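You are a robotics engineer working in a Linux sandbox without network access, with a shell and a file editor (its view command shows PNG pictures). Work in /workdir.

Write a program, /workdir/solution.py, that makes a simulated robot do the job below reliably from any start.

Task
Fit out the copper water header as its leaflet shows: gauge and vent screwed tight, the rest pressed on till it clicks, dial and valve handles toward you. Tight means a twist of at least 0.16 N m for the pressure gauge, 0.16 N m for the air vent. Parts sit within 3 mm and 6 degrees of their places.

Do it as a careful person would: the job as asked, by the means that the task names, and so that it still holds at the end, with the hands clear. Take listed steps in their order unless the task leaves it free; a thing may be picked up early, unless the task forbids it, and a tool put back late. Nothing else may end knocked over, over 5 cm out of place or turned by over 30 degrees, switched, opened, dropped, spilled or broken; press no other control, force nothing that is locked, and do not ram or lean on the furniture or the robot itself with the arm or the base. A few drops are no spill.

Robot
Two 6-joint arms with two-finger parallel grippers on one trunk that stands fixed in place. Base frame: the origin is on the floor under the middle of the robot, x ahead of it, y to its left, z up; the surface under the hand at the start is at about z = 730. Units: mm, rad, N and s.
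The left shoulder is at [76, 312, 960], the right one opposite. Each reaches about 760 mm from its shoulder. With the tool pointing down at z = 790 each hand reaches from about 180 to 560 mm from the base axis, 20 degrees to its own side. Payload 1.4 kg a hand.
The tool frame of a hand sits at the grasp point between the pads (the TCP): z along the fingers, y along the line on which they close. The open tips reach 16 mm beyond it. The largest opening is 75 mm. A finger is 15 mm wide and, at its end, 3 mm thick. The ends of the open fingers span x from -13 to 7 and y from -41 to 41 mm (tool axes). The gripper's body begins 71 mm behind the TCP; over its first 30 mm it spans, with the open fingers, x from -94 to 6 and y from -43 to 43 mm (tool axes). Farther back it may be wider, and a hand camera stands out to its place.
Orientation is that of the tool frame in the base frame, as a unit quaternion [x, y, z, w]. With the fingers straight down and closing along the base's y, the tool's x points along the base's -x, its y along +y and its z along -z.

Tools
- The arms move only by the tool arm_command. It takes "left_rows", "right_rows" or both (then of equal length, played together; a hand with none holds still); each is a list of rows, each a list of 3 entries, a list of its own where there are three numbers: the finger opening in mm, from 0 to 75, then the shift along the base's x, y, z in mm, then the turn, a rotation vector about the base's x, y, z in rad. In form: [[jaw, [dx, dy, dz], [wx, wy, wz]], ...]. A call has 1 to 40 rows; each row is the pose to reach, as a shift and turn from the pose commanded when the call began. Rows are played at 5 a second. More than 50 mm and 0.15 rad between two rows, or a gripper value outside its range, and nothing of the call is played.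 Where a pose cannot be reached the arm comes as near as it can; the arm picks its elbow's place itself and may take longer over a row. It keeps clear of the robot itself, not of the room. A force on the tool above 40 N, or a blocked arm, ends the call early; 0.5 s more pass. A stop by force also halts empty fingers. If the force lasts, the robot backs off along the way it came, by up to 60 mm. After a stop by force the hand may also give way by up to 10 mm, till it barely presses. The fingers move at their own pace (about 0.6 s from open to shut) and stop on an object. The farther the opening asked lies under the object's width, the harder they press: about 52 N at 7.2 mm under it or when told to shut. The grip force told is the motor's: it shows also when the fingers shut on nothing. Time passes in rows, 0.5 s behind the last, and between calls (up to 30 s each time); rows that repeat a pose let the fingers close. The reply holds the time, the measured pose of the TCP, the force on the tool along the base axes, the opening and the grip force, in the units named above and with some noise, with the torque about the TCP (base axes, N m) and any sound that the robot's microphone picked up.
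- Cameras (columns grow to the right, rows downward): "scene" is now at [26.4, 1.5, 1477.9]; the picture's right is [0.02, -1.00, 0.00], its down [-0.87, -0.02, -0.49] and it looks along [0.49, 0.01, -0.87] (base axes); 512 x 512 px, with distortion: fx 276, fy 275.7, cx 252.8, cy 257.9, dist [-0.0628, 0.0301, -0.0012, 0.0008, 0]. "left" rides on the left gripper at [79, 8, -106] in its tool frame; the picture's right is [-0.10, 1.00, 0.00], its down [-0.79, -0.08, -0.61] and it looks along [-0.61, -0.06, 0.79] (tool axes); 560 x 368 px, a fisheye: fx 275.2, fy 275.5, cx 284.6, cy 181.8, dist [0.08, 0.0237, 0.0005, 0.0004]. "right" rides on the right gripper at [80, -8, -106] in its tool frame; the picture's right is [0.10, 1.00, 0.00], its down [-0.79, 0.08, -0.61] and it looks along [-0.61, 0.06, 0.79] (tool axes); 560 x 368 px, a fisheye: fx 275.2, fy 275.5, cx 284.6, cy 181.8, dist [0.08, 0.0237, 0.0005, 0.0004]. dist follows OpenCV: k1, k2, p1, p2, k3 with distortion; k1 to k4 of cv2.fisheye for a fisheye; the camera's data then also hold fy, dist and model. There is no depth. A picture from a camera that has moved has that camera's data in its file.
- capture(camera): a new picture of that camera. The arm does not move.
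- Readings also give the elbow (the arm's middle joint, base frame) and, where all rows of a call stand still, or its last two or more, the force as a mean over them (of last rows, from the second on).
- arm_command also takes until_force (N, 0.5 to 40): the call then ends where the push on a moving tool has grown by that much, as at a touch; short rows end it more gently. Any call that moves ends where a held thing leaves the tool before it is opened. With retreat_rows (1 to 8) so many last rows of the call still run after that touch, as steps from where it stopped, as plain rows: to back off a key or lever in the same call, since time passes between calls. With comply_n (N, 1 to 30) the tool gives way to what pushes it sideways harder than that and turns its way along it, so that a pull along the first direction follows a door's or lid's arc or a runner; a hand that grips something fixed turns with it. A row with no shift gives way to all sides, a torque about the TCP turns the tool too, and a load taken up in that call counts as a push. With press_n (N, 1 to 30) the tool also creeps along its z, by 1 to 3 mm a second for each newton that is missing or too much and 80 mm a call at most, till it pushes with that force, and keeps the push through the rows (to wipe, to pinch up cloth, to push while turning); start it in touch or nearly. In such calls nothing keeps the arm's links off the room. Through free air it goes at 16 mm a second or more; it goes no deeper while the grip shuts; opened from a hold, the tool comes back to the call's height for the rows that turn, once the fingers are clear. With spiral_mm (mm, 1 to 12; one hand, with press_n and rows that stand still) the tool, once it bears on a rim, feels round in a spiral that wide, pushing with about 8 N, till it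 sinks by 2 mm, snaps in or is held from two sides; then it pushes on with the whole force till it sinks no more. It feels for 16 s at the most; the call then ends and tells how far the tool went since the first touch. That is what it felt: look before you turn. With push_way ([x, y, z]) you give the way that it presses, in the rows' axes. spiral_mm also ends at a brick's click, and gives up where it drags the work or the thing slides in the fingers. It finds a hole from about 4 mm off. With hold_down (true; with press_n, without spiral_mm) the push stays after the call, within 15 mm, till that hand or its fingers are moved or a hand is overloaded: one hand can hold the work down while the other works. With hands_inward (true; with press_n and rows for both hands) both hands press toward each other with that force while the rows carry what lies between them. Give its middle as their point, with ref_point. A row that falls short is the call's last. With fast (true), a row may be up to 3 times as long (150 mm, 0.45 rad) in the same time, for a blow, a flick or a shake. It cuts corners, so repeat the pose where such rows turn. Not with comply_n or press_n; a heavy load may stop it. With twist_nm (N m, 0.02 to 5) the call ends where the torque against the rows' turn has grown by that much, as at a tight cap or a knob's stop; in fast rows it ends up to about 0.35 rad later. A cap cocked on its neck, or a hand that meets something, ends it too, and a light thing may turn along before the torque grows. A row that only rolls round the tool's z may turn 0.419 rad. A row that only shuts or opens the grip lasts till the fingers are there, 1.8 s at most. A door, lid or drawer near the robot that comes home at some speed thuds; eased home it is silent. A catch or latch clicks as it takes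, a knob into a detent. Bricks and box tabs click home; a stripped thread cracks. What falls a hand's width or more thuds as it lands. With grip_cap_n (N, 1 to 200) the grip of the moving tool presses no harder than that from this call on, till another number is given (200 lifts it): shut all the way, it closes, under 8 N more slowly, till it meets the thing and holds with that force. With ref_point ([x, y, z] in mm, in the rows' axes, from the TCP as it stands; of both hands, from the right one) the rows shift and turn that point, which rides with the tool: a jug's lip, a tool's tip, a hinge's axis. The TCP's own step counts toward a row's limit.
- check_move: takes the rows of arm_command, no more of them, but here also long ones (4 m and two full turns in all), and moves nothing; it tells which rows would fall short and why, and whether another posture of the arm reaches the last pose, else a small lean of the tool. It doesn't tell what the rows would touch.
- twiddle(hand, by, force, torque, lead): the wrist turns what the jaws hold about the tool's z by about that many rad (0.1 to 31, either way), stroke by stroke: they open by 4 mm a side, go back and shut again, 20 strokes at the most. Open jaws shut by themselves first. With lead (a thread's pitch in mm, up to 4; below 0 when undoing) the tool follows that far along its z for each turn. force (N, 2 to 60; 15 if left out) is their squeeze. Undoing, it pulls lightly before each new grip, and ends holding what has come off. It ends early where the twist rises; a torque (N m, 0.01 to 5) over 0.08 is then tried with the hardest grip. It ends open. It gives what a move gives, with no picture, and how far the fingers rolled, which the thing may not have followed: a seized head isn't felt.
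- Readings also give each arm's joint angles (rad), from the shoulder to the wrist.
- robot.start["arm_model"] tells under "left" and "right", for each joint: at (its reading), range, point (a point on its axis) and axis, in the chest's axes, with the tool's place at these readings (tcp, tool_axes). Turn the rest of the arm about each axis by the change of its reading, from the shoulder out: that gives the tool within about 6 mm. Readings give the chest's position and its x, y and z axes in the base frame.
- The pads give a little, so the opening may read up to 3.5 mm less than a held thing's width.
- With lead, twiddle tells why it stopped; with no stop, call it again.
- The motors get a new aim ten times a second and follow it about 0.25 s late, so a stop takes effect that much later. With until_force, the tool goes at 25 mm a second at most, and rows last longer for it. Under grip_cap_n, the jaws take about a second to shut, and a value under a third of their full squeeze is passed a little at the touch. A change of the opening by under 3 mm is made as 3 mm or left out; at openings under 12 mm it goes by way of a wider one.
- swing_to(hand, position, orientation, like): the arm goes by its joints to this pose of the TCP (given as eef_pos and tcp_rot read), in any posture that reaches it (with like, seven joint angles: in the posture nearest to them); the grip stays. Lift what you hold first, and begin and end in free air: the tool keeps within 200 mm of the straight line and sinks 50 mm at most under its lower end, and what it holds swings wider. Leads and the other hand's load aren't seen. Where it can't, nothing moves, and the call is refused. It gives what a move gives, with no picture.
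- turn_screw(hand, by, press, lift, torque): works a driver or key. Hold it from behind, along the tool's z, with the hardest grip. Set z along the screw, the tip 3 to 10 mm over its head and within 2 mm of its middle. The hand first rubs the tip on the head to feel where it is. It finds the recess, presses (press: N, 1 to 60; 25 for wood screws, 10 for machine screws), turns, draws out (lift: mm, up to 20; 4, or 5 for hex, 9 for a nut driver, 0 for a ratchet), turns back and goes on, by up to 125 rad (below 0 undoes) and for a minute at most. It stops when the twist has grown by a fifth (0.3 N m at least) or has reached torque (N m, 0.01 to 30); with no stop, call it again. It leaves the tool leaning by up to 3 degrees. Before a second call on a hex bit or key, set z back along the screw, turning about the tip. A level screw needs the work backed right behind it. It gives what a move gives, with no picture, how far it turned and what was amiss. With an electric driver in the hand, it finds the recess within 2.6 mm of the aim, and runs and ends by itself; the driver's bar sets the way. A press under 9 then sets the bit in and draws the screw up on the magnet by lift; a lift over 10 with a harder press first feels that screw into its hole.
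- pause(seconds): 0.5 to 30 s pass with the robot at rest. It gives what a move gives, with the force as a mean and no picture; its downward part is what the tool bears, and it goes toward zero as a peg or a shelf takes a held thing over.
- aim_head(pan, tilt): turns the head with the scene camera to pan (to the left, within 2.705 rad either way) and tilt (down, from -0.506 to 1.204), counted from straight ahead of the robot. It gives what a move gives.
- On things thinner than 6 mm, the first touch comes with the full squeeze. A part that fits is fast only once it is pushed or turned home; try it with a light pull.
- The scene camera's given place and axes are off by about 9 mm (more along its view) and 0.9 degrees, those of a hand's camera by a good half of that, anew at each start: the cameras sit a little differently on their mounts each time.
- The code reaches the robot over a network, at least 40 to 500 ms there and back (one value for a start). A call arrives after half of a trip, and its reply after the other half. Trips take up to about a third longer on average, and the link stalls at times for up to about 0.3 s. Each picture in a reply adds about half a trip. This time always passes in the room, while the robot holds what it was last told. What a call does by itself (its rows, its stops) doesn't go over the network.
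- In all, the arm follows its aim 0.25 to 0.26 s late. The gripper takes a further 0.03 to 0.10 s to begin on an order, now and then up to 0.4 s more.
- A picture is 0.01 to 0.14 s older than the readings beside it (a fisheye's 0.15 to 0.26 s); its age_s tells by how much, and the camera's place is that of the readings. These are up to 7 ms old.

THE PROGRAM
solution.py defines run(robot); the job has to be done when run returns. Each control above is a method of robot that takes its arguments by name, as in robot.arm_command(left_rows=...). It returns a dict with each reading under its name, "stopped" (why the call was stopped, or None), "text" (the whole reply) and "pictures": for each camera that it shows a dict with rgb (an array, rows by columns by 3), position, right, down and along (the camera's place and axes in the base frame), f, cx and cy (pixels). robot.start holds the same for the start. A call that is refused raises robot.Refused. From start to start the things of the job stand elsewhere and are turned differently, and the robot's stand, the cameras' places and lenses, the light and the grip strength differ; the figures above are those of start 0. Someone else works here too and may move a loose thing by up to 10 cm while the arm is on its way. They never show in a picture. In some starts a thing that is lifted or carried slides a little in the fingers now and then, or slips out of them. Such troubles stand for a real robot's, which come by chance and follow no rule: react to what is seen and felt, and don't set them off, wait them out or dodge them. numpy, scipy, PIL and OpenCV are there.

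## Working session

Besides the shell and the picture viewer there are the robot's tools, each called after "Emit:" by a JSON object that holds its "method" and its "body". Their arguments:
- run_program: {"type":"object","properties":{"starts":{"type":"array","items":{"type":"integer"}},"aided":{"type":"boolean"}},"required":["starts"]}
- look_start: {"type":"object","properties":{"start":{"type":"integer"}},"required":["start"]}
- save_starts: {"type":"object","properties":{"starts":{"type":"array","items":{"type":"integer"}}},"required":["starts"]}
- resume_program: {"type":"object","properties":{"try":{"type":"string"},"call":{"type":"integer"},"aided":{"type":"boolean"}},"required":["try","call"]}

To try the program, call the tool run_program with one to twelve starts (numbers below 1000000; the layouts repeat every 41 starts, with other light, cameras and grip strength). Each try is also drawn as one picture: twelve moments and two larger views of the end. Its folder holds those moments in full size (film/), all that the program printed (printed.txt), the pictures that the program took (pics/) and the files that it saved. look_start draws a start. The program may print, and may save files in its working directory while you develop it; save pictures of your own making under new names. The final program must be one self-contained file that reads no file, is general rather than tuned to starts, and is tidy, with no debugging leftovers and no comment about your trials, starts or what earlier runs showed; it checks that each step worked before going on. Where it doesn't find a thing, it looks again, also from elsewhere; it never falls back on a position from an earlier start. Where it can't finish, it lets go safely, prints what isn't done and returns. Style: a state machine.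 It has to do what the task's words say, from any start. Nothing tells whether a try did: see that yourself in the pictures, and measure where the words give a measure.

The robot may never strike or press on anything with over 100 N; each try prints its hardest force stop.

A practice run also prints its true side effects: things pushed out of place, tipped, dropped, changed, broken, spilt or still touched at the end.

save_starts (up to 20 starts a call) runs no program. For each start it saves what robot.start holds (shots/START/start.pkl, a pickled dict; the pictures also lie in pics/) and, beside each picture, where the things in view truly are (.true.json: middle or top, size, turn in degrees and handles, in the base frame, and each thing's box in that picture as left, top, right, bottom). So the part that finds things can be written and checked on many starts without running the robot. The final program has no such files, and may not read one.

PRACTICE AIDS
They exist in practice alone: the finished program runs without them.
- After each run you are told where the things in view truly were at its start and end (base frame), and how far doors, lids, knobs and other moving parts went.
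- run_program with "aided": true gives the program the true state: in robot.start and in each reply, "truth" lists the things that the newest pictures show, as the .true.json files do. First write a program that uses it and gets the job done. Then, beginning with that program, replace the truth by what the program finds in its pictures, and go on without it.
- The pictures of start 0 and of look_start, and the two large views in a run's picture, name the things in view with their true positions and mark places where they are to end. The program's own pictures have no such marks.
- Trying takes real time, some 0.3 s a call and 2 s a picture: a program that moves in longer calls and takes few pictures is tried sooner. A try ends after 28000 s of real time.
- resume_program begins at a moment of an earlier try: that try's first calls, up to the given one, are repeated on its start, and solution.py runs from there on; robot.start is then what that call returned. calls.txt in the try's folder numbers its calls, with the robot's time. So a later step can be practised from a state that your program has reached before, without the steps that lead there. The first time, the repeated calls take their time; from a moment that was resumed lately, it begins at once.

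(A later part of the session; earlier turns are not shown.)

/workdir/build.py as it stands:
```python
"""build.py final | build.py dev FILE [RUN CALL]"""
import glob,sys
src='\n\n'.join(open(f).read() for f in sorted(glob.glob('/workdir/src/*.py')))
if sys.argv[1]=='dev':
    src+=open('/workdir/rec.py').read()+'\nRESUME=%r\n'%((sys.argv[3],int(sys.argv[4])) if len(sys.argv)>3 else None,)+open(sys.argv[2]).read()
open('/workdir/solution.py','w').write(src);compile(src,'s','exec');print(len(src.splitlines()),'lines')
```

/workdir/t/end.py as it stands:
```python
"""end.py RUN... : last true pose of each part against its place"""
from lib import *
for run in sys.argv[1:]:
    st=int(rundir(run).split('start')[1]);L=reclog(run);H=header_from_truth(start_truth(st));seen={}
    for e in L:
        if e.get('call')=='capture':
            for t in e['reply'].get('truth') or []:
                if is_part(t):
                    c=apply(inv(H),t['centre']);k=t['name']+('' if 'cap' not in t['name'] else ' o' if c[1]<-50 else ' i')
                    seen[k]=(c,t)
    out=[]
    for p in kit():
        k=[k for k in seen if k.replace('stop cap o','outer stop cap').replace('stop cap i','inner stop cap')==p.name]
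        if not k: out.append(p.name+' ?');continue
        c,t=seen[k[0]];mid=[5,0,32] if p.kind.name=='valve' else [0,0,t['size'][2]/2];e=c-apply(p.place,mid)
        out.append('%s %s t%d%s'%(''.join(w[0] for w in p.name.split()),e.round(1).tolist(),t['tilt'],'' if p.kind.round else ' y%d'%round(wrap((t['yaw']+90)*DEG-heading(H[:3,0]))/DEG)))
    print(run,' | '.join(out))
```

View /workdir/v/a.png

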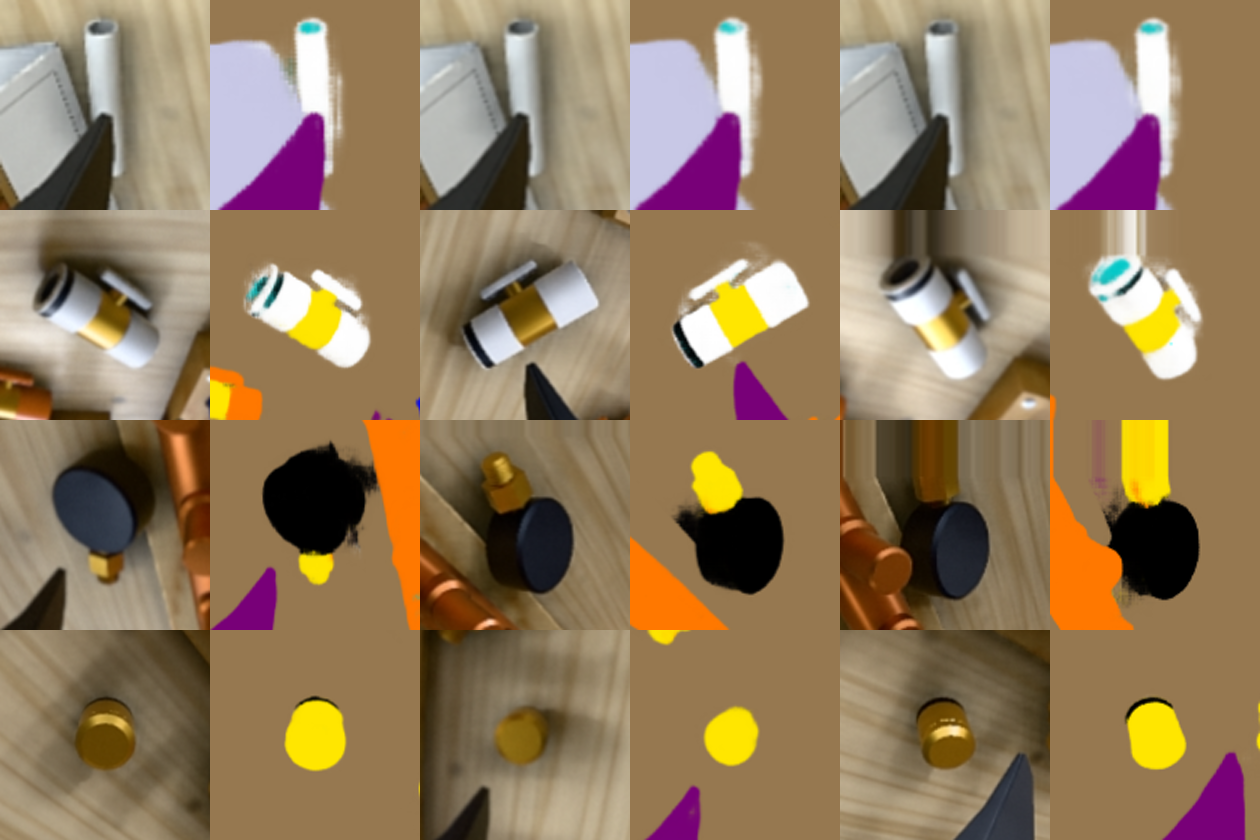

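```bash
cd /workdir; cat t/sim.py | head -50; cat t/full.py; while pgrep -f "train2.py 35" > /dev/null; do sleep 5; done; tail -3 tr_m2.txt; HOLD=start143 ./py exp2.py m2.pkl 160
```

```text
"""kinematic dry run: sim.py 'starts' flip [v]"""
from lib import *
VERB=len(sys.argv)>3
def true_pose(t,flip):
    k=t['name'].split()[-1];P=part_poses(t)
    if t['tilt']==0: return P[0]
    c=np.array(t['centre']);kd=kind_of(k)
    if k=='valve':
        T=min(P,key=lambda T:abs(T[2,0]+.38));return T@pose([0,0,64])@spin(EX,np.pi) if flip else T
    if t['tilt']==90: return pose([*c[:2],730])@spin(EZ,heading(P[-1][:3,2])+np.pi*flip)@kd.rests[1]
    def worst(T):
        p=apply(T,kd.shape.surface(4)[0]);return -abs(np.minimum(ROOM.gaps(p,0.),p[:,2]-730).min())
    return max(P,key=worst)
class Sim:
    Refused=RuntimeError
    def __init__(s,st):
        s.start=pickle.load(open(f'/workdir/shots/{st}/start.pkl','rb'));s.T={h:forward(h,qof(s.start,h)) for h in SIGN};s.w={h:75. for h in SIGN};s.n=0;s.rows=0;s.low=99;s.q={}
    def arm_command(s,**k):
        side='left' if 'left_rows' in k else 'right';rows=k[side+'_rows'];s.n+=1;s.rows+=len(rows);T0=s.T[side];J=s.J;hand=J.world.hands[side]
        R=np.array([r[1]+r[2] for r in rows]);Ts=nudge(R[:,:3],R[:,3:],T0[:3,3])@T0
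        d=np.array([difference(b,a,a[:3,3]) for a,b in zip([T0,*Ts],Ts)]);assert np.linalg.norm(d[:,:3],axis=1).max()<50 and np.linalg.norm(d[:,3:],axis=1).max()<.15
        q,ok=inverse(side,Ts)
        if ok.min()<-.01: print('   UNREACHABLE',s.state,ok.min())
        if body_gap(side,q,rows[0][0]).min()<-1: print('   BODY',s.state,body_gap(side,q,rows[0][0]).min())
        if J.world.header and s.state not in('PRESS',):
            g=J.world.room(J.part if s.state=='SCREW' else None).clearance(hand.arm,q,s.w[side] if hand.part else max(rows[0][0],1) if rows[0][0] else s.w[side]).min()
            if g<-1 and rows[0][0]>0: print('   GAP %.1f'%g,s.state,J.part.name,sys._getframe(3).f_code.co_name)
        s.T[side]=T=Ts[-1];r={'stopped':None};jaw=rows[0][0];s.w[side]=jaw if jaw>0 else (J.width-1 if s.state!='SCREW' else 30);mz=0
        fz=0
        if s.state=='PUT_DOWN' and hand.part: up=max(0,J.goal[2,3]-(T@inv(hand.grasp))[2,3]);T=raised(T,up);fz=4*(up>0)
        if s.state=='SET_ON' and hand.part: up=max(0,J.goal[2,3]+6*J.part.kind.threaded-(T@inv(hand.grasp))[2,3]);T=raised(T,up);fz=7.1*(up>0)
        if s.state=='SCREW' and J.part.turned>8*np.pi-2.6*DEG and jaw==0: mz=.6
        qq=inverse(side,T)[0]
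        r.update({side+'_joint angles':np.insert(qq,2,0),side+'_eef_pos':T[:3,3],side+'_grip_width':s.w[side],side+'_force':[0,0,fz],side+'_moment':[0,0,mz]});return r
class V: eye=np.zeros(3);sure=1
def look(W,hand,target=None,strained=False):
    W.robot.pics+=1
    if hand.part: hand.part.pose=hand.tool@inv(hand.grasp);hand.sure=1
    return V
def press(h,*a): h.relax();return True
Hand.press=press
Workplace.look=look;Job.inspect=lambda J:State.FINISH
def seek(J): print('   SEEK',J.part.name);J.part.searches=9;return State.CHOOSE
Job.seek=seek
for st in eval(sys.argv[1]):
    tr=start_truth(st);H=header_from_truth(tr);R=Sim(st);R.pics=0;J=R.J=Job(R);W=J.world;t0=time.time();R.state='ORIENT'
    W.take(None)
    W.header,W.leaflet=Thing(HEADER,H,FIRM),Thing(LEAFLET,leaf(st,H));W.fixed+=[W.header,Thing(TIMBER,H),W.leaflet];ROOM=W.room()
    for t in tr:
        if is_part(t):
def run(robot):
    J=begin(robot,RESUME);R=J.world.robot;state=State[R.label];line=''
    while state is not State.DONE:
        mark(J,state.name,True)
        try: new=J.step(state)
        except Exception: print('CRASH [%d]'%R.n,traceback.format_exc()[-900:]);break
        if new is State.RECOVER: print('  ^ [%d]'%R.n,J.part and J.part.name)
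        if J.troubles>12 and new is State.RECOVER: print('too many troubles');break
        state=new
    mark(J,'END')
23603 0.97 0.1286 0.0780 [16 165 52 65 108 110 74 44 30 61 24 0 0 30]
24371 end 0.0763 [16 157 55 61 101 107 78 37 28 63 28 0 0 31] rms [0.17 0.14 0.14 0.14 0.12 0.13 0.12 0.13 0.12 0.09 0.12 0.1  0.07 0.12
 0.08 0.11 0.13 0.05]
steps [0.12 0.35 0.31 0.84 0.65 1.01 0.84 1.2  1.2  0.78 0.92 1.   0.5  0.8
 0.23 0.31 0.48 0.08] kl 0.0071 158269
0.0763 [16 157 55 61 101 107 78 37 28 63 28 0 0 31] 0.0781 [17 152 59 65 102 112 80 39 29 61 30 0 0 34]
```

```bash
cd /workdir; ./py t/sim.py '[5,7]' 0 2>&1 | tail -8 | cut -c1-600; cp -r src old/s6; ./py build.py dev t/full.py; (nohup ./py train2.py 88 0.0025 1 m2.pkl m3.pkl > tr_m3.txt 2>&1 &)
```

```text
The header is fitted out.
5  pg:Rm_L^L15 av:R_R^R15 oc:L37 ic:R30 ov:Lms^R22 wv:R^R22 bv:L_R^L14 rv:R_R^L14 op:L30 wp:L30 bp:L22 rp:L30 | views 10 calls 525 pics 171 52s
The header is fitted out.
7  pg:L^L15 av:L^R15 oc:R30 ic:L15 ov:L^R22 wv:L_R^R22 bv:Rm_L^L14 rv:L_R^L14 op:L30 wp:L30 bp:L22 rp:L30 | views 10 calls 517 pics 166 39s
3903 lines
```

```bash
cd /workdir && tail -3 tr_m3.txt && ls && wc -l src/*.py && head -c 600 solution.py
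```

```text
9968 0.15 0.2328 
13115 0.20 0.2212 
15906 0.25 0.2357 
__pycache__
amx.py
b1.pkl
b2.pkl
build.py
data
dev.py
e1.py
ed.py
exp.py
exp2.py
feas.py
fing.pkl
lab.py
lab2.py
lab2a.txt
lab2b.txt
lab2c.txt
lab2d.txt
lab2e.txt
leaf.pkl
lib.py
lv.py
m1.pkl
m2.pkl
m3.pkl
mklab.py
mont.py
net1.pkl
net1m.pkl
net2.pkl
net3.pkl
net3a.pkl
net4.pkl
old
pics
pm.py
py
q.pkl
rec.py
runs
shots
sim0.txt
solution.py
src
start0
t
tr_m1.txt
tr_m2.txt
tr_m3.txt
train.py
train1.txt
train2.py
train3.txt
train4.txt
up.py
v
yaw.pkl
   115 src/a_geom.py
   200 src/b_shapes.py
    66 src/c_things.py
    47 src/d_camera.py
    56 src/e_classifier.py
   204 src/f_fitting.py
   278 src/g_kinematics.py
   264 src/h_grasps.py
   218 src/i_hands.py
   460 src/j_workplace.py
   566 src/k_job.py
  1322 src/z_weights.py
  3796 total
import base64
import zlib
from collections import namedtuple
from enum import Enum
from functools import lru_cache

import cv2
import numpy as np
from scipy.linalg import block_diag
from scipy.spatial import ConvexHull
from scipy.spatial.transform import Rotation

# --------------------------------------------------------------------------
# Poses are 4 x 4 matrices; lengths are in mm and angles in rad.
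# --------------------------------------------------------------------------

EX, EY, EZ = np.eye(3)
DEG = np.pi / 180


def unit(v):
    return v / (np.linalg.norm(v, axis=-1, keepdims=True) +
```

Emit:
{"method": "run_program", "body": {"starts": [251,253,254,255,257,258,259,262,263,265,268,270], "aided": true}}

```text
start 251: the program ran to its end; ended at 1489 s after 856 calls; force stops 0; side effects: none; picture: runs/048_start251/film.png
truly, at the start (base frame, mm): red valve middle [539.0, -209.0, 741.0], turned -147.0 degrees; red pipe middle [465.0, 315.0, 781.0], turned 90.0 degrees; blue valve middle [403.0, 92.0, 742.0], turned 13.0 degrees; blue pipe middle [365.0, 315.0, 781.0], turned 90.0 degrees; white valve middle [596.0, -29.0, 741.0], turned -9.0 degrees; white pipe middle [415.0, 315.0, 781.0], turned 90.0 degrees; orange valve middle [402.0, 270.0, 743.0], turned -102.0 degrees; orange pipe middle [515.0, 315.0, 781.0], turned 90.0 degrees; stop cap middle [562.0, 51.0, 745.0], turned -86.0 degrees; stop cap middle [293.0, -257.0, 745.0], turned -178.0 degrees; pressure gauge middle [400.0, -202.0, 741.0], turned -107.0 degrees; air vent middle [501.0, -300.0, 746.0], turned -16.0 degrees; thumb nut middle [355.0, 435.0, 737.0], turned 90.0 degrees; thumb nut middle [425.0, 435.0, 737.0], turned 90.0 degrees; red crank middle [535.0, 428.0, 745.0], turned -90.0 degrees
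truly, at the end (base frame, mm): red valve middle [455.0, 155.0, 822.0], turned -89.0 degrees; red pipe middle [459.0, 155.0, 877.0], turned 45.0 degrees; blue valve middle [455.0, 105.0, 822.0], turned -90.0 degrees; blue pipe middle [459.0, 105.0, 877.0], turned 90.0 degrees; white valve middle [455.0, 5.0, 822.0], turned -90.0 degrees; white pipe middle [459.0, 6.0, 877.0], turned 34.0 degrees; orange valve middle [455.0, -45.0, 822.0], turned -90.0 degrees; orange pipe middle [459.0, -44.0, 877.0], turned 34.0 degrees; stop cap middle [460.0, -95.0, 805.0], turned -57.0 degrees; stop cap middle [460.0, 55.0, 805.0], turned 142.0 degrees; pressure gauge middle [460.0, 220.0, 823.0], turned -90.0 degrees; air vent middle [460.0, -160.0, 821.0], turned -139.0 degrees; clear cover middle [320.0, 608.0, 746.0], turned -90.0 degrees; thumb nut middle [355.0, 435.0, 737.0], turned 90.0 degrees
The header is fitted out.
[856] END t=1489 real=2166 cpu=180 pics=190

start 253: the program ran to its end; ended at 1513 s after 904 calls; force stops 0; side effects: none; picture: runs/048_start253/film.png
truly, at the start (base frame, mm): red valve middle [573.0, 171.0, 741.0], turned 137.0 degrees; red pipe middle [465.0, 315.0, 781.0], turned 90.0 degrees; blue valve middle [518.0, -135.0, 743.0], turned 153.0 degrees; blue pipe middle [365.0, 315.0, 781.0], turned 90.0 degrees; white valve middle [580.0, -14.0, 741.0], turned 24.0 degrees; white pipe middle [415.0, 315.0, 781.0], turned 90.0 degrees; orange valve middle [355.0, 367.0, 741.0], turned -106.0 degrees; orange pipe middle [515.0, 315.0, 781.0], turned 90.0 degrees; stop cap middle [343.0, 182.0, 745.0], turned -140.0 degrees; stop cap middle [278.0, 51.0, 745.0], turned 149.0 degrees; pressure gauge middle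 [364.0, -4.0, 741.0], turned 75.0 degrees; air vent middle [355.0, -168.0, 746.0], turned 7.0 degrees; thumb nut middle [355.0, 435.0, 737.0], turned 90.0 degrees; thumb nut middle [425.0, 435.0, 737.0], turned 90.0 degrees; clear cover middle [320.0, 607.0, 746.0], turned -90.0 degrees; red crank middle [535.0, 427.0, 745.0], turned -90.0 degrees
truly, at the end (base frame, mm): red valve middle [455.0, 155.0, 822.0], turned -89.0 degrees; red pipe middle [458.0, 155.0, 877.0], turned 79.0 degrees; blue valve middle [455.0, 105.0, 822.0], turned -90.0 degrees; blue pipe middle [458.0, 105.0, 877.0], turned 67.0 degrees; white valve middle [455.0, 5.0, 822.0], turned -90.0 degrees; white pipe middle [460.0, 6.0, 877.0], turned 34.0 degrees; orange valve middle [455.0, -45.0, 822.0], turned -90.0 degrees; orange pipe middle [459.0, -44.0, 877.0], turned 45.0 degrees; stop cap middle [460.0, 55.0, 805.0], turned 146.0 degrees; stop cap middle [460.0, -95.0, 805.0], turned 129.0 degrees; pressure gauge middle [460.0, 220.0, 823.0], turned -90.0 degrees; air vent middle [460.0, -160.0, 821.0], turned 178.0 degrees; clear cover middle [320.0, 607.0, 746.0], turned -90.0 degrees
The header is fitted out.
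[904] END t=1513 real=2242 cpu=190 pics=203

start 254: the program ran to its end; ended at 1343 s after 823 calls; force stops 0; side effects: none; picture: runs/048_start254/film.png
truly, at the start (base frame, mm): red valve middle [293.0, 26.0, 741.0], turned 81.0 degrees; red pipe middle [465.0, 165.0, 781.0], turned 90.0 degrees; blue valve middle [390.0, 80.0, 741.0], turned -153.0 degrees; blue pipe middle [365.0, 165.0, 781.0], turned 90.0 degrees; white valve middle [306.0, -327.0, 741.0], turned -138.0 degrees; white pipe middle [415.0, 165.0, 781.0], turned 90.0 degrees; orange valve middle [278.0, -416.0, 741.0], turned 172.0 degrees; orange pipe middle [515.0, 165.0, 781.0], turned 90.0 degrees; stop cap middle [347.0, -213.0, 745.0], turned -178.0 degrees; stop cap middle [555.0, -55.0, 745.0], turned -111.0 degrees; pressure gauge middle [356.0, -78.0, 741.0], turned -70.0 degrees; air vent middle [532.0, -362.0, 746.0], turned 78.0 degrees; thumb nut middle [355.0, 285.0, 737.0], turned 90.0 degrees; thumb nut middle [425.0, 285.0, 737.0], turned 90.0 degrees; red crank middle [535.0, 277.0, 745.0], turned -90.0 degrees
truly, at the end (base frame, mm): red valve middle [455.0, 5.0, 822.0], turned -90.0 degrees; red pipe middle [459.0, 5.0, 877.0], turned 11.0 degrees; blue valve middle [455.0, -45.0, 822.0], turned -90.0 degrees; blue pipe middle [460.0, -45.0, 877.0], turned 67.0 degrees; white valve middle [455.0, -145.0, 822.0], turned -89.0 degrees; white pipe middle [460.0, -145.0, 877.0], turned 12.0 degrees; orange valve middle [455.0, -195.0, 822.0], turned -90.0 degrees; orange pipe middle [459.0, -195.0, 877.0], turned 79.0 degrees; stop cap middle [460.0, -95.0, 805.0], turned -145.0 degrees; stop cap middle [460.0, -245.0, 805.0],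 turned -128.0 degrees; pressure gauge middle [460.0, 70.0, 823.0], turned -90.0 degrees; air vent middle [460.0, -310.0, 821.0], turned 175.0 degrees; clear cover middle [320.0, 457.0, 746.0], turned -90.0 degrees
The header is fitted out.
[823] END t=1343 real=2010 cpu=160 pics=179

start 255: the program ran to its end; ended at 1605 s after 847 calls; force stops 0; side effects: none; picture: runs/048_start255/film.png
truly, at the start (base frame, mm): red valve middle [351.0, -195.0, 741.0], turned 73.0 degrees; red pipe middle [515.0, 215.0, 781.0], turned 90.0 degrees; blue valve middle [454.0, 79.0, 742.0], turned -9.0 degrees; blue pipe middle [415.0, 215.0, 781.0], turned 90.0 degrees; white valve middle [617.0, -105.0, 741.0], turned -88.0 degrees; white pipe middle [465.0, 215.0, 781.0], turned 90.0 degrees; orange valve middle [334.0, 226.0, 741.0], turned -14.0 degrees; orange pipe middle [565.0, 215.0, 781.0], turned 90.0 degrees; stop cap middle [347.0, 106.0, 745.0], turned -106.0 degrees; stop cap middle [647.0, -43.0, 745.0], turned -168.0 degrees; pressure gauge middle [576.0, -218.0, 741.0], turned -10.0 degrees; air vent middle [288.0, -380.0, 746.0], turned 9.0 degrees; thumb nut middle [405.0, 335.0, 737.0], turned 90.0 degrees; thumb nut middle [475.0, 335.0, 737.0], turned 90.0 degrees; red crank middle [585.0, 328.0, 745.0], turned -90.0 degrees; clear cover middle [370.0, 508.0, 746.0], turned -90.0 degrees
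truly, at the end (base frame, mm): red valve middle [505.0, 55.0, 822.0], turned -89.0 degrees; red pipe middle [510.0, 55.0, 877.0], turned 57.0 degrees; blue valve middle [505.0, 5.0, 822.0], turned -90.0 degrees; blue pipe middle [511.0, 5.0, 877.0], turned 112.0 degrees; white valve middle [505.0, -95.0, 822.0], turned -90.0 degrees; white pipe middle [509.0, -95.0, 877.0], turned 46.0 degrees; orange valve middle [505.0, -145.0, 822.0], turned -90.0 degrees; orange pipe middle [509.0, -144.0, 877.0], turned 112.0 degrees; stop cap middle [510.0, -45.0, 805.0], turned -139.0 degrees; stop cap middle [510.0, -195.0, 805.0], turned 138.0 degrees; pressure gauge middle [510.0, 120.0, 823.0], turned -90.0 degrees; air vent middle [510.0, -260.0, 821.0], turned 146.0 degrees; clear cover middle [370.0, 508.0, 746.0], turned -90.0 degrees
PICK: the white valve isn't where it was.
  ^ [481] white valve
The header is fitted out.
[847] END t=1605 real=2298 cpu=175 pics=178

start 257: the program ran to its end; ended at 1442 s after 846 calls; force stops 0; side effects: none; picture: runs/048_start257/film.png
truly, at the start (base frame, mm): red valve middle [257.0, -122.0, 741.0], turned -28.0 degrees; red pipe middle [365.0, 265.0, 781.0], turned 90.0 degrees; blue valve middle [276.0, -204.0, 741.0], turned -96.0 degrees; blue pipe middle [265.0, 265.0, 781.0], turned 90.0 degrees; white valve middle [494.0, -232.0, 741.0], turned 16.0 degrees; white pipe middle [315.0, 265.0, 781.0], turned 90.0 degrees; orange valve middle [456.0, -47.0, 741.0], turned -48.0 degrees; orange pipe middle [415.0, 265.0, 781.0], turned 90.0 degrees; stop cap middle [248.0, 108.0, 745.0], turned 135.0 degrees; stop cap middle [412.0, -240.0, 745.0], turned 120.0 degrees; pressure gauge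 middle [199.0, -334.0, 741.0], turned 151.0 degrees; air vent middle [570.0, -206.0, 746.0], turned 66.0 degrees; thumb nut middle [325.0, 385.0, 737.0], turned 90.0 degrees; thumb nut middle [255.0, 385.0, 737.0], turned 90.0 degrees; red crank middle [435.0, 378.0, 745.0], turned -90.0 degrees; leaflet middle [674.0, -73.0, 863.0], turned -77.0 degrees
truly, at the end (base frame, mm): red valve middle [355.0, 105.0, 822.0], turned -91.0 degrees; red pipe middle [359.0, 106.0, 877.0], turned 0.0 degrees; blue valve middle [355.0, 55.0, 822.0], turned -90.0 degrees; blue pipe middle [359.0, 56.0, 877.0], turned -12.0 degrees; white valve middle [355.0, -45.0, 822.0], turned -90.0 degrees; white pipe middle [360.0, -44.0, 877.0], turned 101.0 degrees; orange valve middle [355.0, -95.0, 822.0], turned -90.0 degrees; orange pipe middle [359.0, -94.0, 877.0], turned 23.0 degrees; stop cap middle [360.0, -145.0, 805.0], turned 76.0 degrees; stop cap middle [360.0, 5.0, 805.0], turned -146.0 degrees; pressure gauge middle [360.0, 170.0, 823.0], turned -90.0 degrees; air vent middle [360.0, -210.0, 821.0], turned -100.0 degrees; clear cover middle [220.0, 558.0, 746.0], turned -90.0 degrees; thumb nut middle [255.0, 385.0, 737.0], turned 90.0 degrees; turntable base middle [335.0, 558.0, 758.0], turned -90.0 degrees; thumb nut middle [325.0, 385.0, 737.0], turned 90.0 degrees
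PICK: no free way was found for the left arm.
  ^ [538] blue valve
PICK: the fingers didn't get the blue valve.
  ^ [546] blue valve
PICK: no free way was found for the left arm.
  ^ [551] red valve
The header is fitted out.
[846] END t=1442 real=2190 cpu=213 pics=186

start 258: the program ran to its end; ended at 1411 s after 844 calls; force stops 0; side effects: none; picture: runs/048_start258/film.png
truly, at the start (base frame, mm): red valve middle [517.0, 213.0, 743.0], turned 26.0 degrees; red pipe middle [465.0, 265.0, 781.0], turned 90.0 degrees; blue valve middle [575.0, -86.0, 741.0], turned 20.0 degrees; blue pipe middle [365.0, 265.0, 781.0], turned 90.0 degrees; white valve middle [285.0, -354.0, 741.0], turned 128.0 degrees; white pipe middle [415.0, 265.0, 781.0], turned 90.0 degrees; orange valve middle [553.0, 81.0, 741.0], turned 150.0 degrees; orange pipe middle [515.0, 265.0, 781.0], turned 90.0 degrees; stop cap middle [313.0, 164.0, 745.0], turned -84.0 degrees; stop cap middle [383.0, 111.0, 745.0], turned -117.0 degrees; pressure gauge middle [280.0, -250.0, 741.0], turned -162.0 degrees; air vent middle [361.0, -230.0, 746.0], turned -110.0 degrees; thumb nut middle [355.0, 385.0, 737.0], turned 90.0 degrees; thumb nut middle [425.0, 385.0, 737.0], turned 90.0 degrees; red crank middle [535.0, 377.0, 745.0], turned -90.0 degrees; clear cover middle [320.0, 557.0, 746.0], turned -90.0 degrees
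truly, at the end (base frame, mm): red valve middle [455.0, 105.0, 822.0], turned -90.0 degrees; red pipe middle [460.0, 105.0, 877.0], turned -34.0 degrees; blue valve middle [455.0, 55.0, 822.0], turned -90.0 degrees; blue pipe middle [460.0, 55.0, 877.0], turned 123.0 degrees; white valve middle [455.0, -45.0, 822.0], turned -90.0 degrees; white pipe middle [460.0, -44.0, 877.0], turned 33.0 degrees; orange valve middle [455.0, -95.0, 822.0], turned -90.0 degrees; orange pipe middle [460.0, -95.0, 877.0], turned 123.0 degrees; stop cap middle [460.0, -145.0, 805.0], turned -147.0 degrees; stop cap middle [460.0, 5.0, 805.0], turned -93.0 degrees; pressure gauge middle [460.0, 170.0, 823.0], turned -90.0 degrees; air vent middle [460.0, -210.0, 821.0], turned 134.0 degrees; clear cover middle [320.0, 557.0, 746.0], turned -90.0 degrees; thumb nut middle [355.0, 385.0, 737.0], turned 90.0 degrees
The header is fitted out.
[844] END t=1411 real=2112 cpu=179 pics=181

start 259: the program ran to its end; ended at 1546 s after 835 calls; force stops 0; side effects: none; picture: runs/048_start259/film.png
truly, at the start (base frame, mm): red valve middle [343.0, -20.0, 741.0], turned 162.0 degrees; red pipe middle [415.0, 215.0, 781.0], turned 90.0 degrees; blue valve middle [483.0, 66.0, 741.0], turned 124.0 degrees; blue pipe middle [315.0, 215.0, 781.0], turned 90.0 degrees; white valve middle [286.0, -207.0, 741.0], turned 114.0 degrees; white pipe middle [365.0, 215.0, 781.0], turned 90.0 degrees; orange valve middle [465.0, -5.0, 742.0], turned -175.0 degrees; orange pipe middle [465.0, 215.0, 781.0], turned 90.0 degrees; stop cap middle [485.0, -113.0, 745.0], turned -152.0 degrees; stop cap middle [486.0, -307.0, 745.0], turned -71.0 degrees; pressure gauge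 middle [255.0, -37.0, 741.0], turned 158.0 degrees; air vent middle [260.0, -397.0, 746.0], turned -108.0 degrees; clear cover middle [270.0, 508.0, 746.0], turned -90.0 degrees; thumb nut middle [305.0, 335.0, 737.0], turned 90.0 degrees; turntable base middle [385.0, 508.0, 758.0], turned -90.0 degrees; thumb nut middle [375.0, 335.0, 737.0], turned 90.0 degrees
truly, at the end (base frame, mm): red valve middle [405.0, 56.0, 822.0], turned -89.0 degrees; red pipe middle [409.0, 57.0, 877.0], turned -22.0 degrees; blue valve middle [405.0, 6.0, 822.0], turned -90.0 degrees; blue pipe middle [409.0, 6.0, 877.0], turned 125.0 degrees; white valve middle [405.0, -95.0, 822.0], turned -90.0 degrees; white pipe middle [410.0, -95.0, 877.0], turned 35.0 degrees; orange valve middle [405.0, -145.0, 822.0], turned -90.0 degrees; orange pipe middle [409.0, -145.0, 877.0], turned 136.0 degrees; stop cap middle [410.0, -195.0, 805.0], turned 166.0 degrees; stop cap middle [410.0, -45.0, 805.0], turned -104.0 degrees; pressure gauge middle [410.0, 120.0, 823.0], turned -90.0 degrees; air vent middle [410.0, -260.0, 821.0], turned 179.0 degrees; clear cover middle [270.0, 508.0, 746.0], turned -90.0 degrees; thumb nut middle [305.0, 335.0, 737.0], turned 90.0 degrees
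The header is fitted out.
[835] END t=1546 real=2204 cpu=176 pics=182

start 262: the program ran to its end; ended at 1746 s after 1025 calls; force stops 0; side effects: none; picture: runs/048_start262/film.png
truly, at the start (base frame, mm): red valve middle [556.0, -12.0, 741.0], turned -153.0 degrees; red pipe middle [415.0, 315.0, 781.0], turned 90.0 degrees; blue valve middle [549.0, 95.0, 741.0], turned -80.0 degrees; blue pipe middle [315.0, 315.0, 781.0], turned 90.0 degrees; white valve middle [228.0, 279.0, 741.0], turned 4.0 degrees; white pipe middle [365.0, 315.0, 781.0], turned 90.0 degrees; orange valve middle [336.0, 68.0, 741.0], turned -12.0 degrees; orange pipe middle [465.0, 315.0, 781.0], turned 90.0 degrees; stop cap middle [475.0, -20.0, 745.0], turned 153.0 degrees; stop cap middle [575.0, -190.0, 745.0], turned 166.0 degrees; pressure gauge middle [238.0, -176.0, 741.0], turned 2.0 degrees; air vent middle [266.0, -73.0, 746.0], turned -2.0 degrees; thumb nut middle [305.0, 435.0, 737.0], turned 90.0 degrees; thumb nut middle [375.0, 435.0, 737.0], turned 90.0 degrees; red crank middle [485.0, 428.0, 745.0], turned -90.0 degrees; green gear middle [520.0, 545.0, 760.0], turned -50.0 degrees
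truly, at the end (base frame, mm): red valve middle [405.0, 155.0, 822.0], turned -89.0 degrees; red pipe middle [409.0, 155.0, 877.0], turned 57.0 degrees; blue valve middle [405.0, 105.0, 822.0], turned -90.0 degrees; blue pipe middle [409.0, 106.0, 877.0], turned 78.0 degrees; white valve middle [405.0, 5.0, 822.0], turned -91.0 degrees; white pipe middle [409.0, 6.0, 877.0], turned 11.0 degrees; orange valve middle [405.0, -45.0, 822.0], turned -90.0 degrees; orange pipe middle [410.0, -45.0, 877.0], turned 34.0 degrees; stop cap middle [410.0, -95.0, 805.0], turned -158.0 degrees; stop cap middle [410.0, 55.0, 805.0], turned -116.0 degrees; pressure gauge middle [410.0, 220.0, 823.0], turned -90.0 degrees; air vent middle [410.0, -160.0, 821.0], turned -135.0 degrees; clear cover middle [270.0, 608.0, 746.0], turned -90.0 degrees; thumb nut middle [305.0, 435.0, 737.0], turned 90.0 degrees; turntable base middle [385.0, 608.0, 758.0], turned -90.0 degrees
The header is fitted out.
[1025] END t=1746 real=2404 cpu=175 pics=203

start 263: the program ran to its end; ended at 1788 s after 1079 calls; force stops 0; side effects: none; picture: runs/048_start263/film.png
truly, at the start (base frame, mm): red valve middle [622.0, -87.0, 741.0], turned -29.0 degrees; red pipe middle [515.0, 215.0, 781.0], turned 90.0 degrees; blue valve middle [350.0, -14.0, 741.0], turned -36.0 degrees; blue pipe middle [415.0, 215.0, 781.0], turned 90.0 degrees; white valve middle [361.0, -232.0, 741.0], turned 178.0 degrees; white pipe middle [465.0, 215.0, 781.0], turned 90.0 degrees; orange valve middle [382.0, -133.0, 741.0], turned 97.0 degrees; orange pipe middle [565.0, 215.0, 781.0], turned 90.0 degrees; stop cap middle [333.0, 112.0, 745.0], turned -118.0 degrees; pressure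 gauge middle [626.0, -299.0, 741.0], turned -109.0 degrees; air vent middle [604.0, -16.0, 746.0], turned 76.0 degrees; thumb nut middle [405.0, 335.0, 737.0], turned 90.0 degrees; thumb nut middle [475.0, 335.0, 737.0], turned 90.0 degrees
truly, at the end (base frame, mm): red valve middle [505.0, 55.0, 822.0], turned -89.0 degrees; red pipe middle [509.0, 56.0, 877.0], turned 56.0 degrees; blue valve middle [505.0, 5.0, 822.0], turned -89.0 degrees; blue pipe middle [509.0, 6.0, 877.0], turned 112.0 degrees; white valve middle [505.0, -95.0, 822.0], turned -89.0 degrees; white pipe middle [509.0, -94.0, 877.0], turned 45.0 degrees; orange valve middle [505.0, -145.0, 822.0], turned -91.0 degrees; orange pipe middle [510.0, -146.0, 877.0], turned 112.0 degrees; stop cap middle [510.0, -195.0, 805.0], turned -122.0 degrees; stop cap middle [510.0, -45.0, 805.0], turned 9.0 degrees; pressure gauge middle [510.0, 120.0, 823.0], turned -91.0 degrees; air vent middle [510.0, -260.0, 821.0], turned 24.0 degrees; clear cover middle [370.0, 507.0, 746.0], turned -90.0 degrees
The header is fitted out.
[1079] END t=1788 real=2474 cpu=171 pics=208

start 265: the program ran to its end; ended at 1489 s after 869 calls; force stops 0; side effects: none; picture: runs/048_start265/film.png
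truly, at the start (base frame, mm): red valve middle [345.0, 136.0, 741.0], turned 71.0 degrees; red pipe middle [515.0, 215.0, 781.0], turned 90.0 degrees; blue valve middle [423.0, 4.0, 741.0], turned 40.0 degrees; blue pipe middle [415.0, 215.0, 781.0], turned 90.0 degrees; white valve middle [377.0, -186.0, 741.0], turned 54.0 degrees; white pipe middle [465.0, 215.0, 781.0], turned 90.0 degrees; orange valve middle [363.0, -96.0, 741.0], turned -11.0 degrees; orange pipe middle [565.0, 215.0, 781.0], turned 90.0 degrees; stop cap middle [453.0, -102.0, 745.0], turned 86.0 degrees; stop cap middle [373.0, -269.0, 745.0], turned -133.0 degrees; pressure gauge middle [625.0, -281.0, 741.0], turned 132.0 degrees; air vent middle [593.0, -184.0, 746.0], turned -80.0 degrees; clear cover middle [370.0, 508.0, 746.0], turned -90.0 degrees; thumb nut middle [405.0, 335.0, 737.0], turned 90.0 degrees; turntable base middle [485.0, 508.0, 758.0], turned -90.0 degrees; thumb nut middle [475.0, 335.0, 737.0], turned 90.0 degrees
truly, at the end (base frame, mm): red valve middle [505.0, 55.0, 822.0], turned -89.0 degrees; red pipe middle [510.0, 55.0, 877.0], turned 79.0 degrees; blue valve middle [505.0, 5.0, 822.0], turned -89.0 degrees; blue pipe middle [509.0, 6.0, 877.0], turned 34.0 degrees; white valve middle [505.0, -95.0, 822.0], turned -90.0 degrees; white pipe middle [509.0, -94.0, 877.0], turned 45.0 degrees; orange valve middle [505.0, -145.0, 822.0], turned -90.0 degrees; orange pipe middle [509.0, -145.0, 877.0], turned 124.0 degrees; stop cap middle [510.0, -195.0, 805.0], turned 93.0 degrees; stop cap middle [510.0, -45.0, 805.0], turned -64.0 degrees; pressure gauge middle [510.0, 120.0, 823.0], turned -90.0 degrees; air vent middle [510.0, -260.0, 821.0],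 turned 135.0 degrees
CARRY: the air vent sits otherwise in the fingers.
  ^ [212] air vent
PICK: the red valve slipped out of the fingers.
  ^ [629] red valve
The header is fitted out.
[869] END t=1489 real=2196 cpu=181 pics=196

start 268: the program ran to its end; ended at 1456 s after 944 calls; force stops 0; side effects: none; picture: runs/048_start268/film.png
truly, at the start (base frame, mm): red valve middle [374.0, 158.0, 741.0], turned -139.0 degrees; red pipe middle [515.0, 265.0, 781.0], turned 90.0 degrees; blue valve middle [416.0, -20.0, 741.0], turned -15.0 degrees; blue pipe middle [415.0, 265.0, 781.0], turned 90.0 degrees; white valve middle [616.0, -169.0, 741.0], turned 122.0 degrees; white pipe middle [465.0, 265.0, 781.0], turned 90.0 degrees; orange valve middle [418.0, -228.0, 741.0], turned -61.0 degrees; orange pipe middle [565.0, 265.0, 781.0], turned 90.0 degrees; stop cap middle [441.0, 121.0, 745.0], turned -85.0 degrees; stop cap middle [383.0, 60.0, 745.0], turned 76.0 degrees; pressure gauge middle [372.0, -66.0, 741.0], turned -133.0 degrees; air vent middle [336.0, -226.0, 746.0], turned 131.0 degrees; clear cover middle [370.0, 557.0, 746.0], turned -90.0 degrees; thumb nut middle [405.0, 385.0, 737.0], turned 90.0 degrees; turntable base middle [485.0, 557.0, 758.0], turned -90.0 degrees; thumb nut middle [475.0, 385.0, 737.0], turned 90.0 degrees
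truly, at the end (base frame, mm): red valve middle [505.0, 105.0, 822.0], turned -90.0 degrees; red pipe middle [510.0, 105.0, 877.0], turned 23.0 degrees; blue valve middle [505.0, 55.0, 822.0], turned -89.0 degrees; blue pipe middle [510.0, 55.0, 877.0], turned 101.0 degrees; white valve middle [505.0, -45.0, 822.0], turned -91.0 degrees; white pipe middle [510.0, -45.0, 877.0], turned 53.0 degrees; orange valve middle [505.0, -95.0, 822.0], turned -90.0 degrees; orange pipe middle [510.0, -95.0, 877.0], turned 112.0 degrees; stop cap middle [510.0, 5.0, 805.0], turned -150.0 degrees; stop cap middle [510.0, -145.0, 805.0], turned 65.0 degrees; pressure gauge middle [510.0, 170.0, 823.0], turned -90.0 degrees; air vent middle [510.0, -210.0, 821.0], turned -146.0 degrees; clear cover middle [370.0, 557.0, 746.0], turned -90.0 degrees
CARRY: the white pipe sits otherwise in the fingers.
  ^ [698] white pipe
SET_ON: the white pipe didn't go in.
  ^ [782] white pipe
The header is fitted out.
[944] END t=1456 real=2209 cpu=163 pics=203

start 270: the program ran to its end; ended at 1509 s after 853 calls; force stops 1, the hardest at 43 N; side effects: none; picture: runs/048_start270/film.png
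truly, at the start (base frame, mm): red valve middle [321.0, -130.0, 741.0], turned -15.0 degrees; red pipe middle [515.0, 165.0, 781.0], turned 90.0 degrees; blue valve middle [389.0, -18.0, 741.0], turned -78.0 degrees; blue pipe middle [415.0, 165.0, 781.0], turned 90.0 degrees; white valve middle [357.0, -222.0, 741.0], turned 37.0 degrees; white pipe middle [465.0, 165.0, 781.0], turned 90.0 degrees; orange valve middle [448.0, -142.0, 743.0], turned -44.0 degrees; orange pipe middle [565.0, 165.0, 781.0], turned 90.0 degrees; stop cap middle [399.0, 44.0, 745.0], turned -112.0 degrees; stop cap middle [600.0, -57.0, 745.0], turned 108.0 degrees; pressure gauge middle [614.0, -301.0, 741.0], turned 81.0 degrees; air vent middle [359.0, -310.0, 746.0], turned -156.0 degrees; clear cover middle [370.0, 458.0, 746.0], turned -90.0 degrees; thumb nut middle [405.0, 285.0, 737.0], turned 90.0 degrees; turntable base middle [485.0, 458.0, 758.0], turned -90.0 degrees; thumb nut middle [475.0, 285.0, 737.0], turned 90.0 degrees
truly, at the end (base frame, mm): red valve middle [505.0, 5.0, 822.0], turned -90.0 degrees; red pipe middle [510.0, 5.0, 877.0], turned 79.0 degrees; blue valve middle [505.0, -45.0, 822.0], turned -90.0 degrees; blue pipe middle [509.0, -44.0, 877.0], turned 78.0 degrees; white valve middle [505.0, -145.0, 822.0], turned -89.0 degrees; white pipe middle [509.0, -145.0, 877.0], turned 23.0 degrees; orange valve middle [505.0, -195.0, 822.0], turned -89.0 degrees; orange pipe middle [510.0, -195.0, 877.0], turned 101.0 degrees; stop cap middle [510.0, -95.0, 805.0], turned -97.0 degrees; stop cap middle [510.0, -245.0, 805.0], turned 89.0 degrees; pressure gauge middle [510.0, 70.0, 823.0], turned -90.0 degrees; air vent middle [510.0, -310.0,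 821.0], turned 135.0 degrees; clear cover middle [370.0, 458.0, 746.0], turned -90.0 degrees
The header is fitted out.
[853] END t=1508 real=2228 cpu=157 pics=179
```

```bash
cd /workdir && tail -3 tr_m3.txt && ./py t/end.py runs/048_start* 2>&1 | tail -40; ls runs/048_start251; cat runs/048_start251/printed.txt | tail -20
```

```text
36429 0.65 0.1479 
39625 0.70 0.1526 
43295 0.75 0.1436 
Traceback (most recent call last):
  File "/workdir/t/end.py", line 4, in <module>
    st=int(rundir(run).split('start')[1]);L=reclog(run);H=header_from_truth(start_truth(st));seen={}
           ~~~~~~^^^^^
  File "/workdir/lib.py", line 79, in rundir
    def rundir(run): return sorted(glob.glob(f'/workdir/runs/{run}*'))[0] if not os.path.isdir(f'/workdir/runs/{run}') else f'/workdir/runs/{run}'
                            ~~~~~~~~~~~~~~~~~~~~~~~~~~~~~~~~~~~~~~~~~~^^^
IndexError: list index out of range
calls.txt
film
film.png
pics
printed.txt
rec.pkl
solution.py
The header is fitted out.
[856] END t=1489 real=2166 cpu=180 pics=190
```

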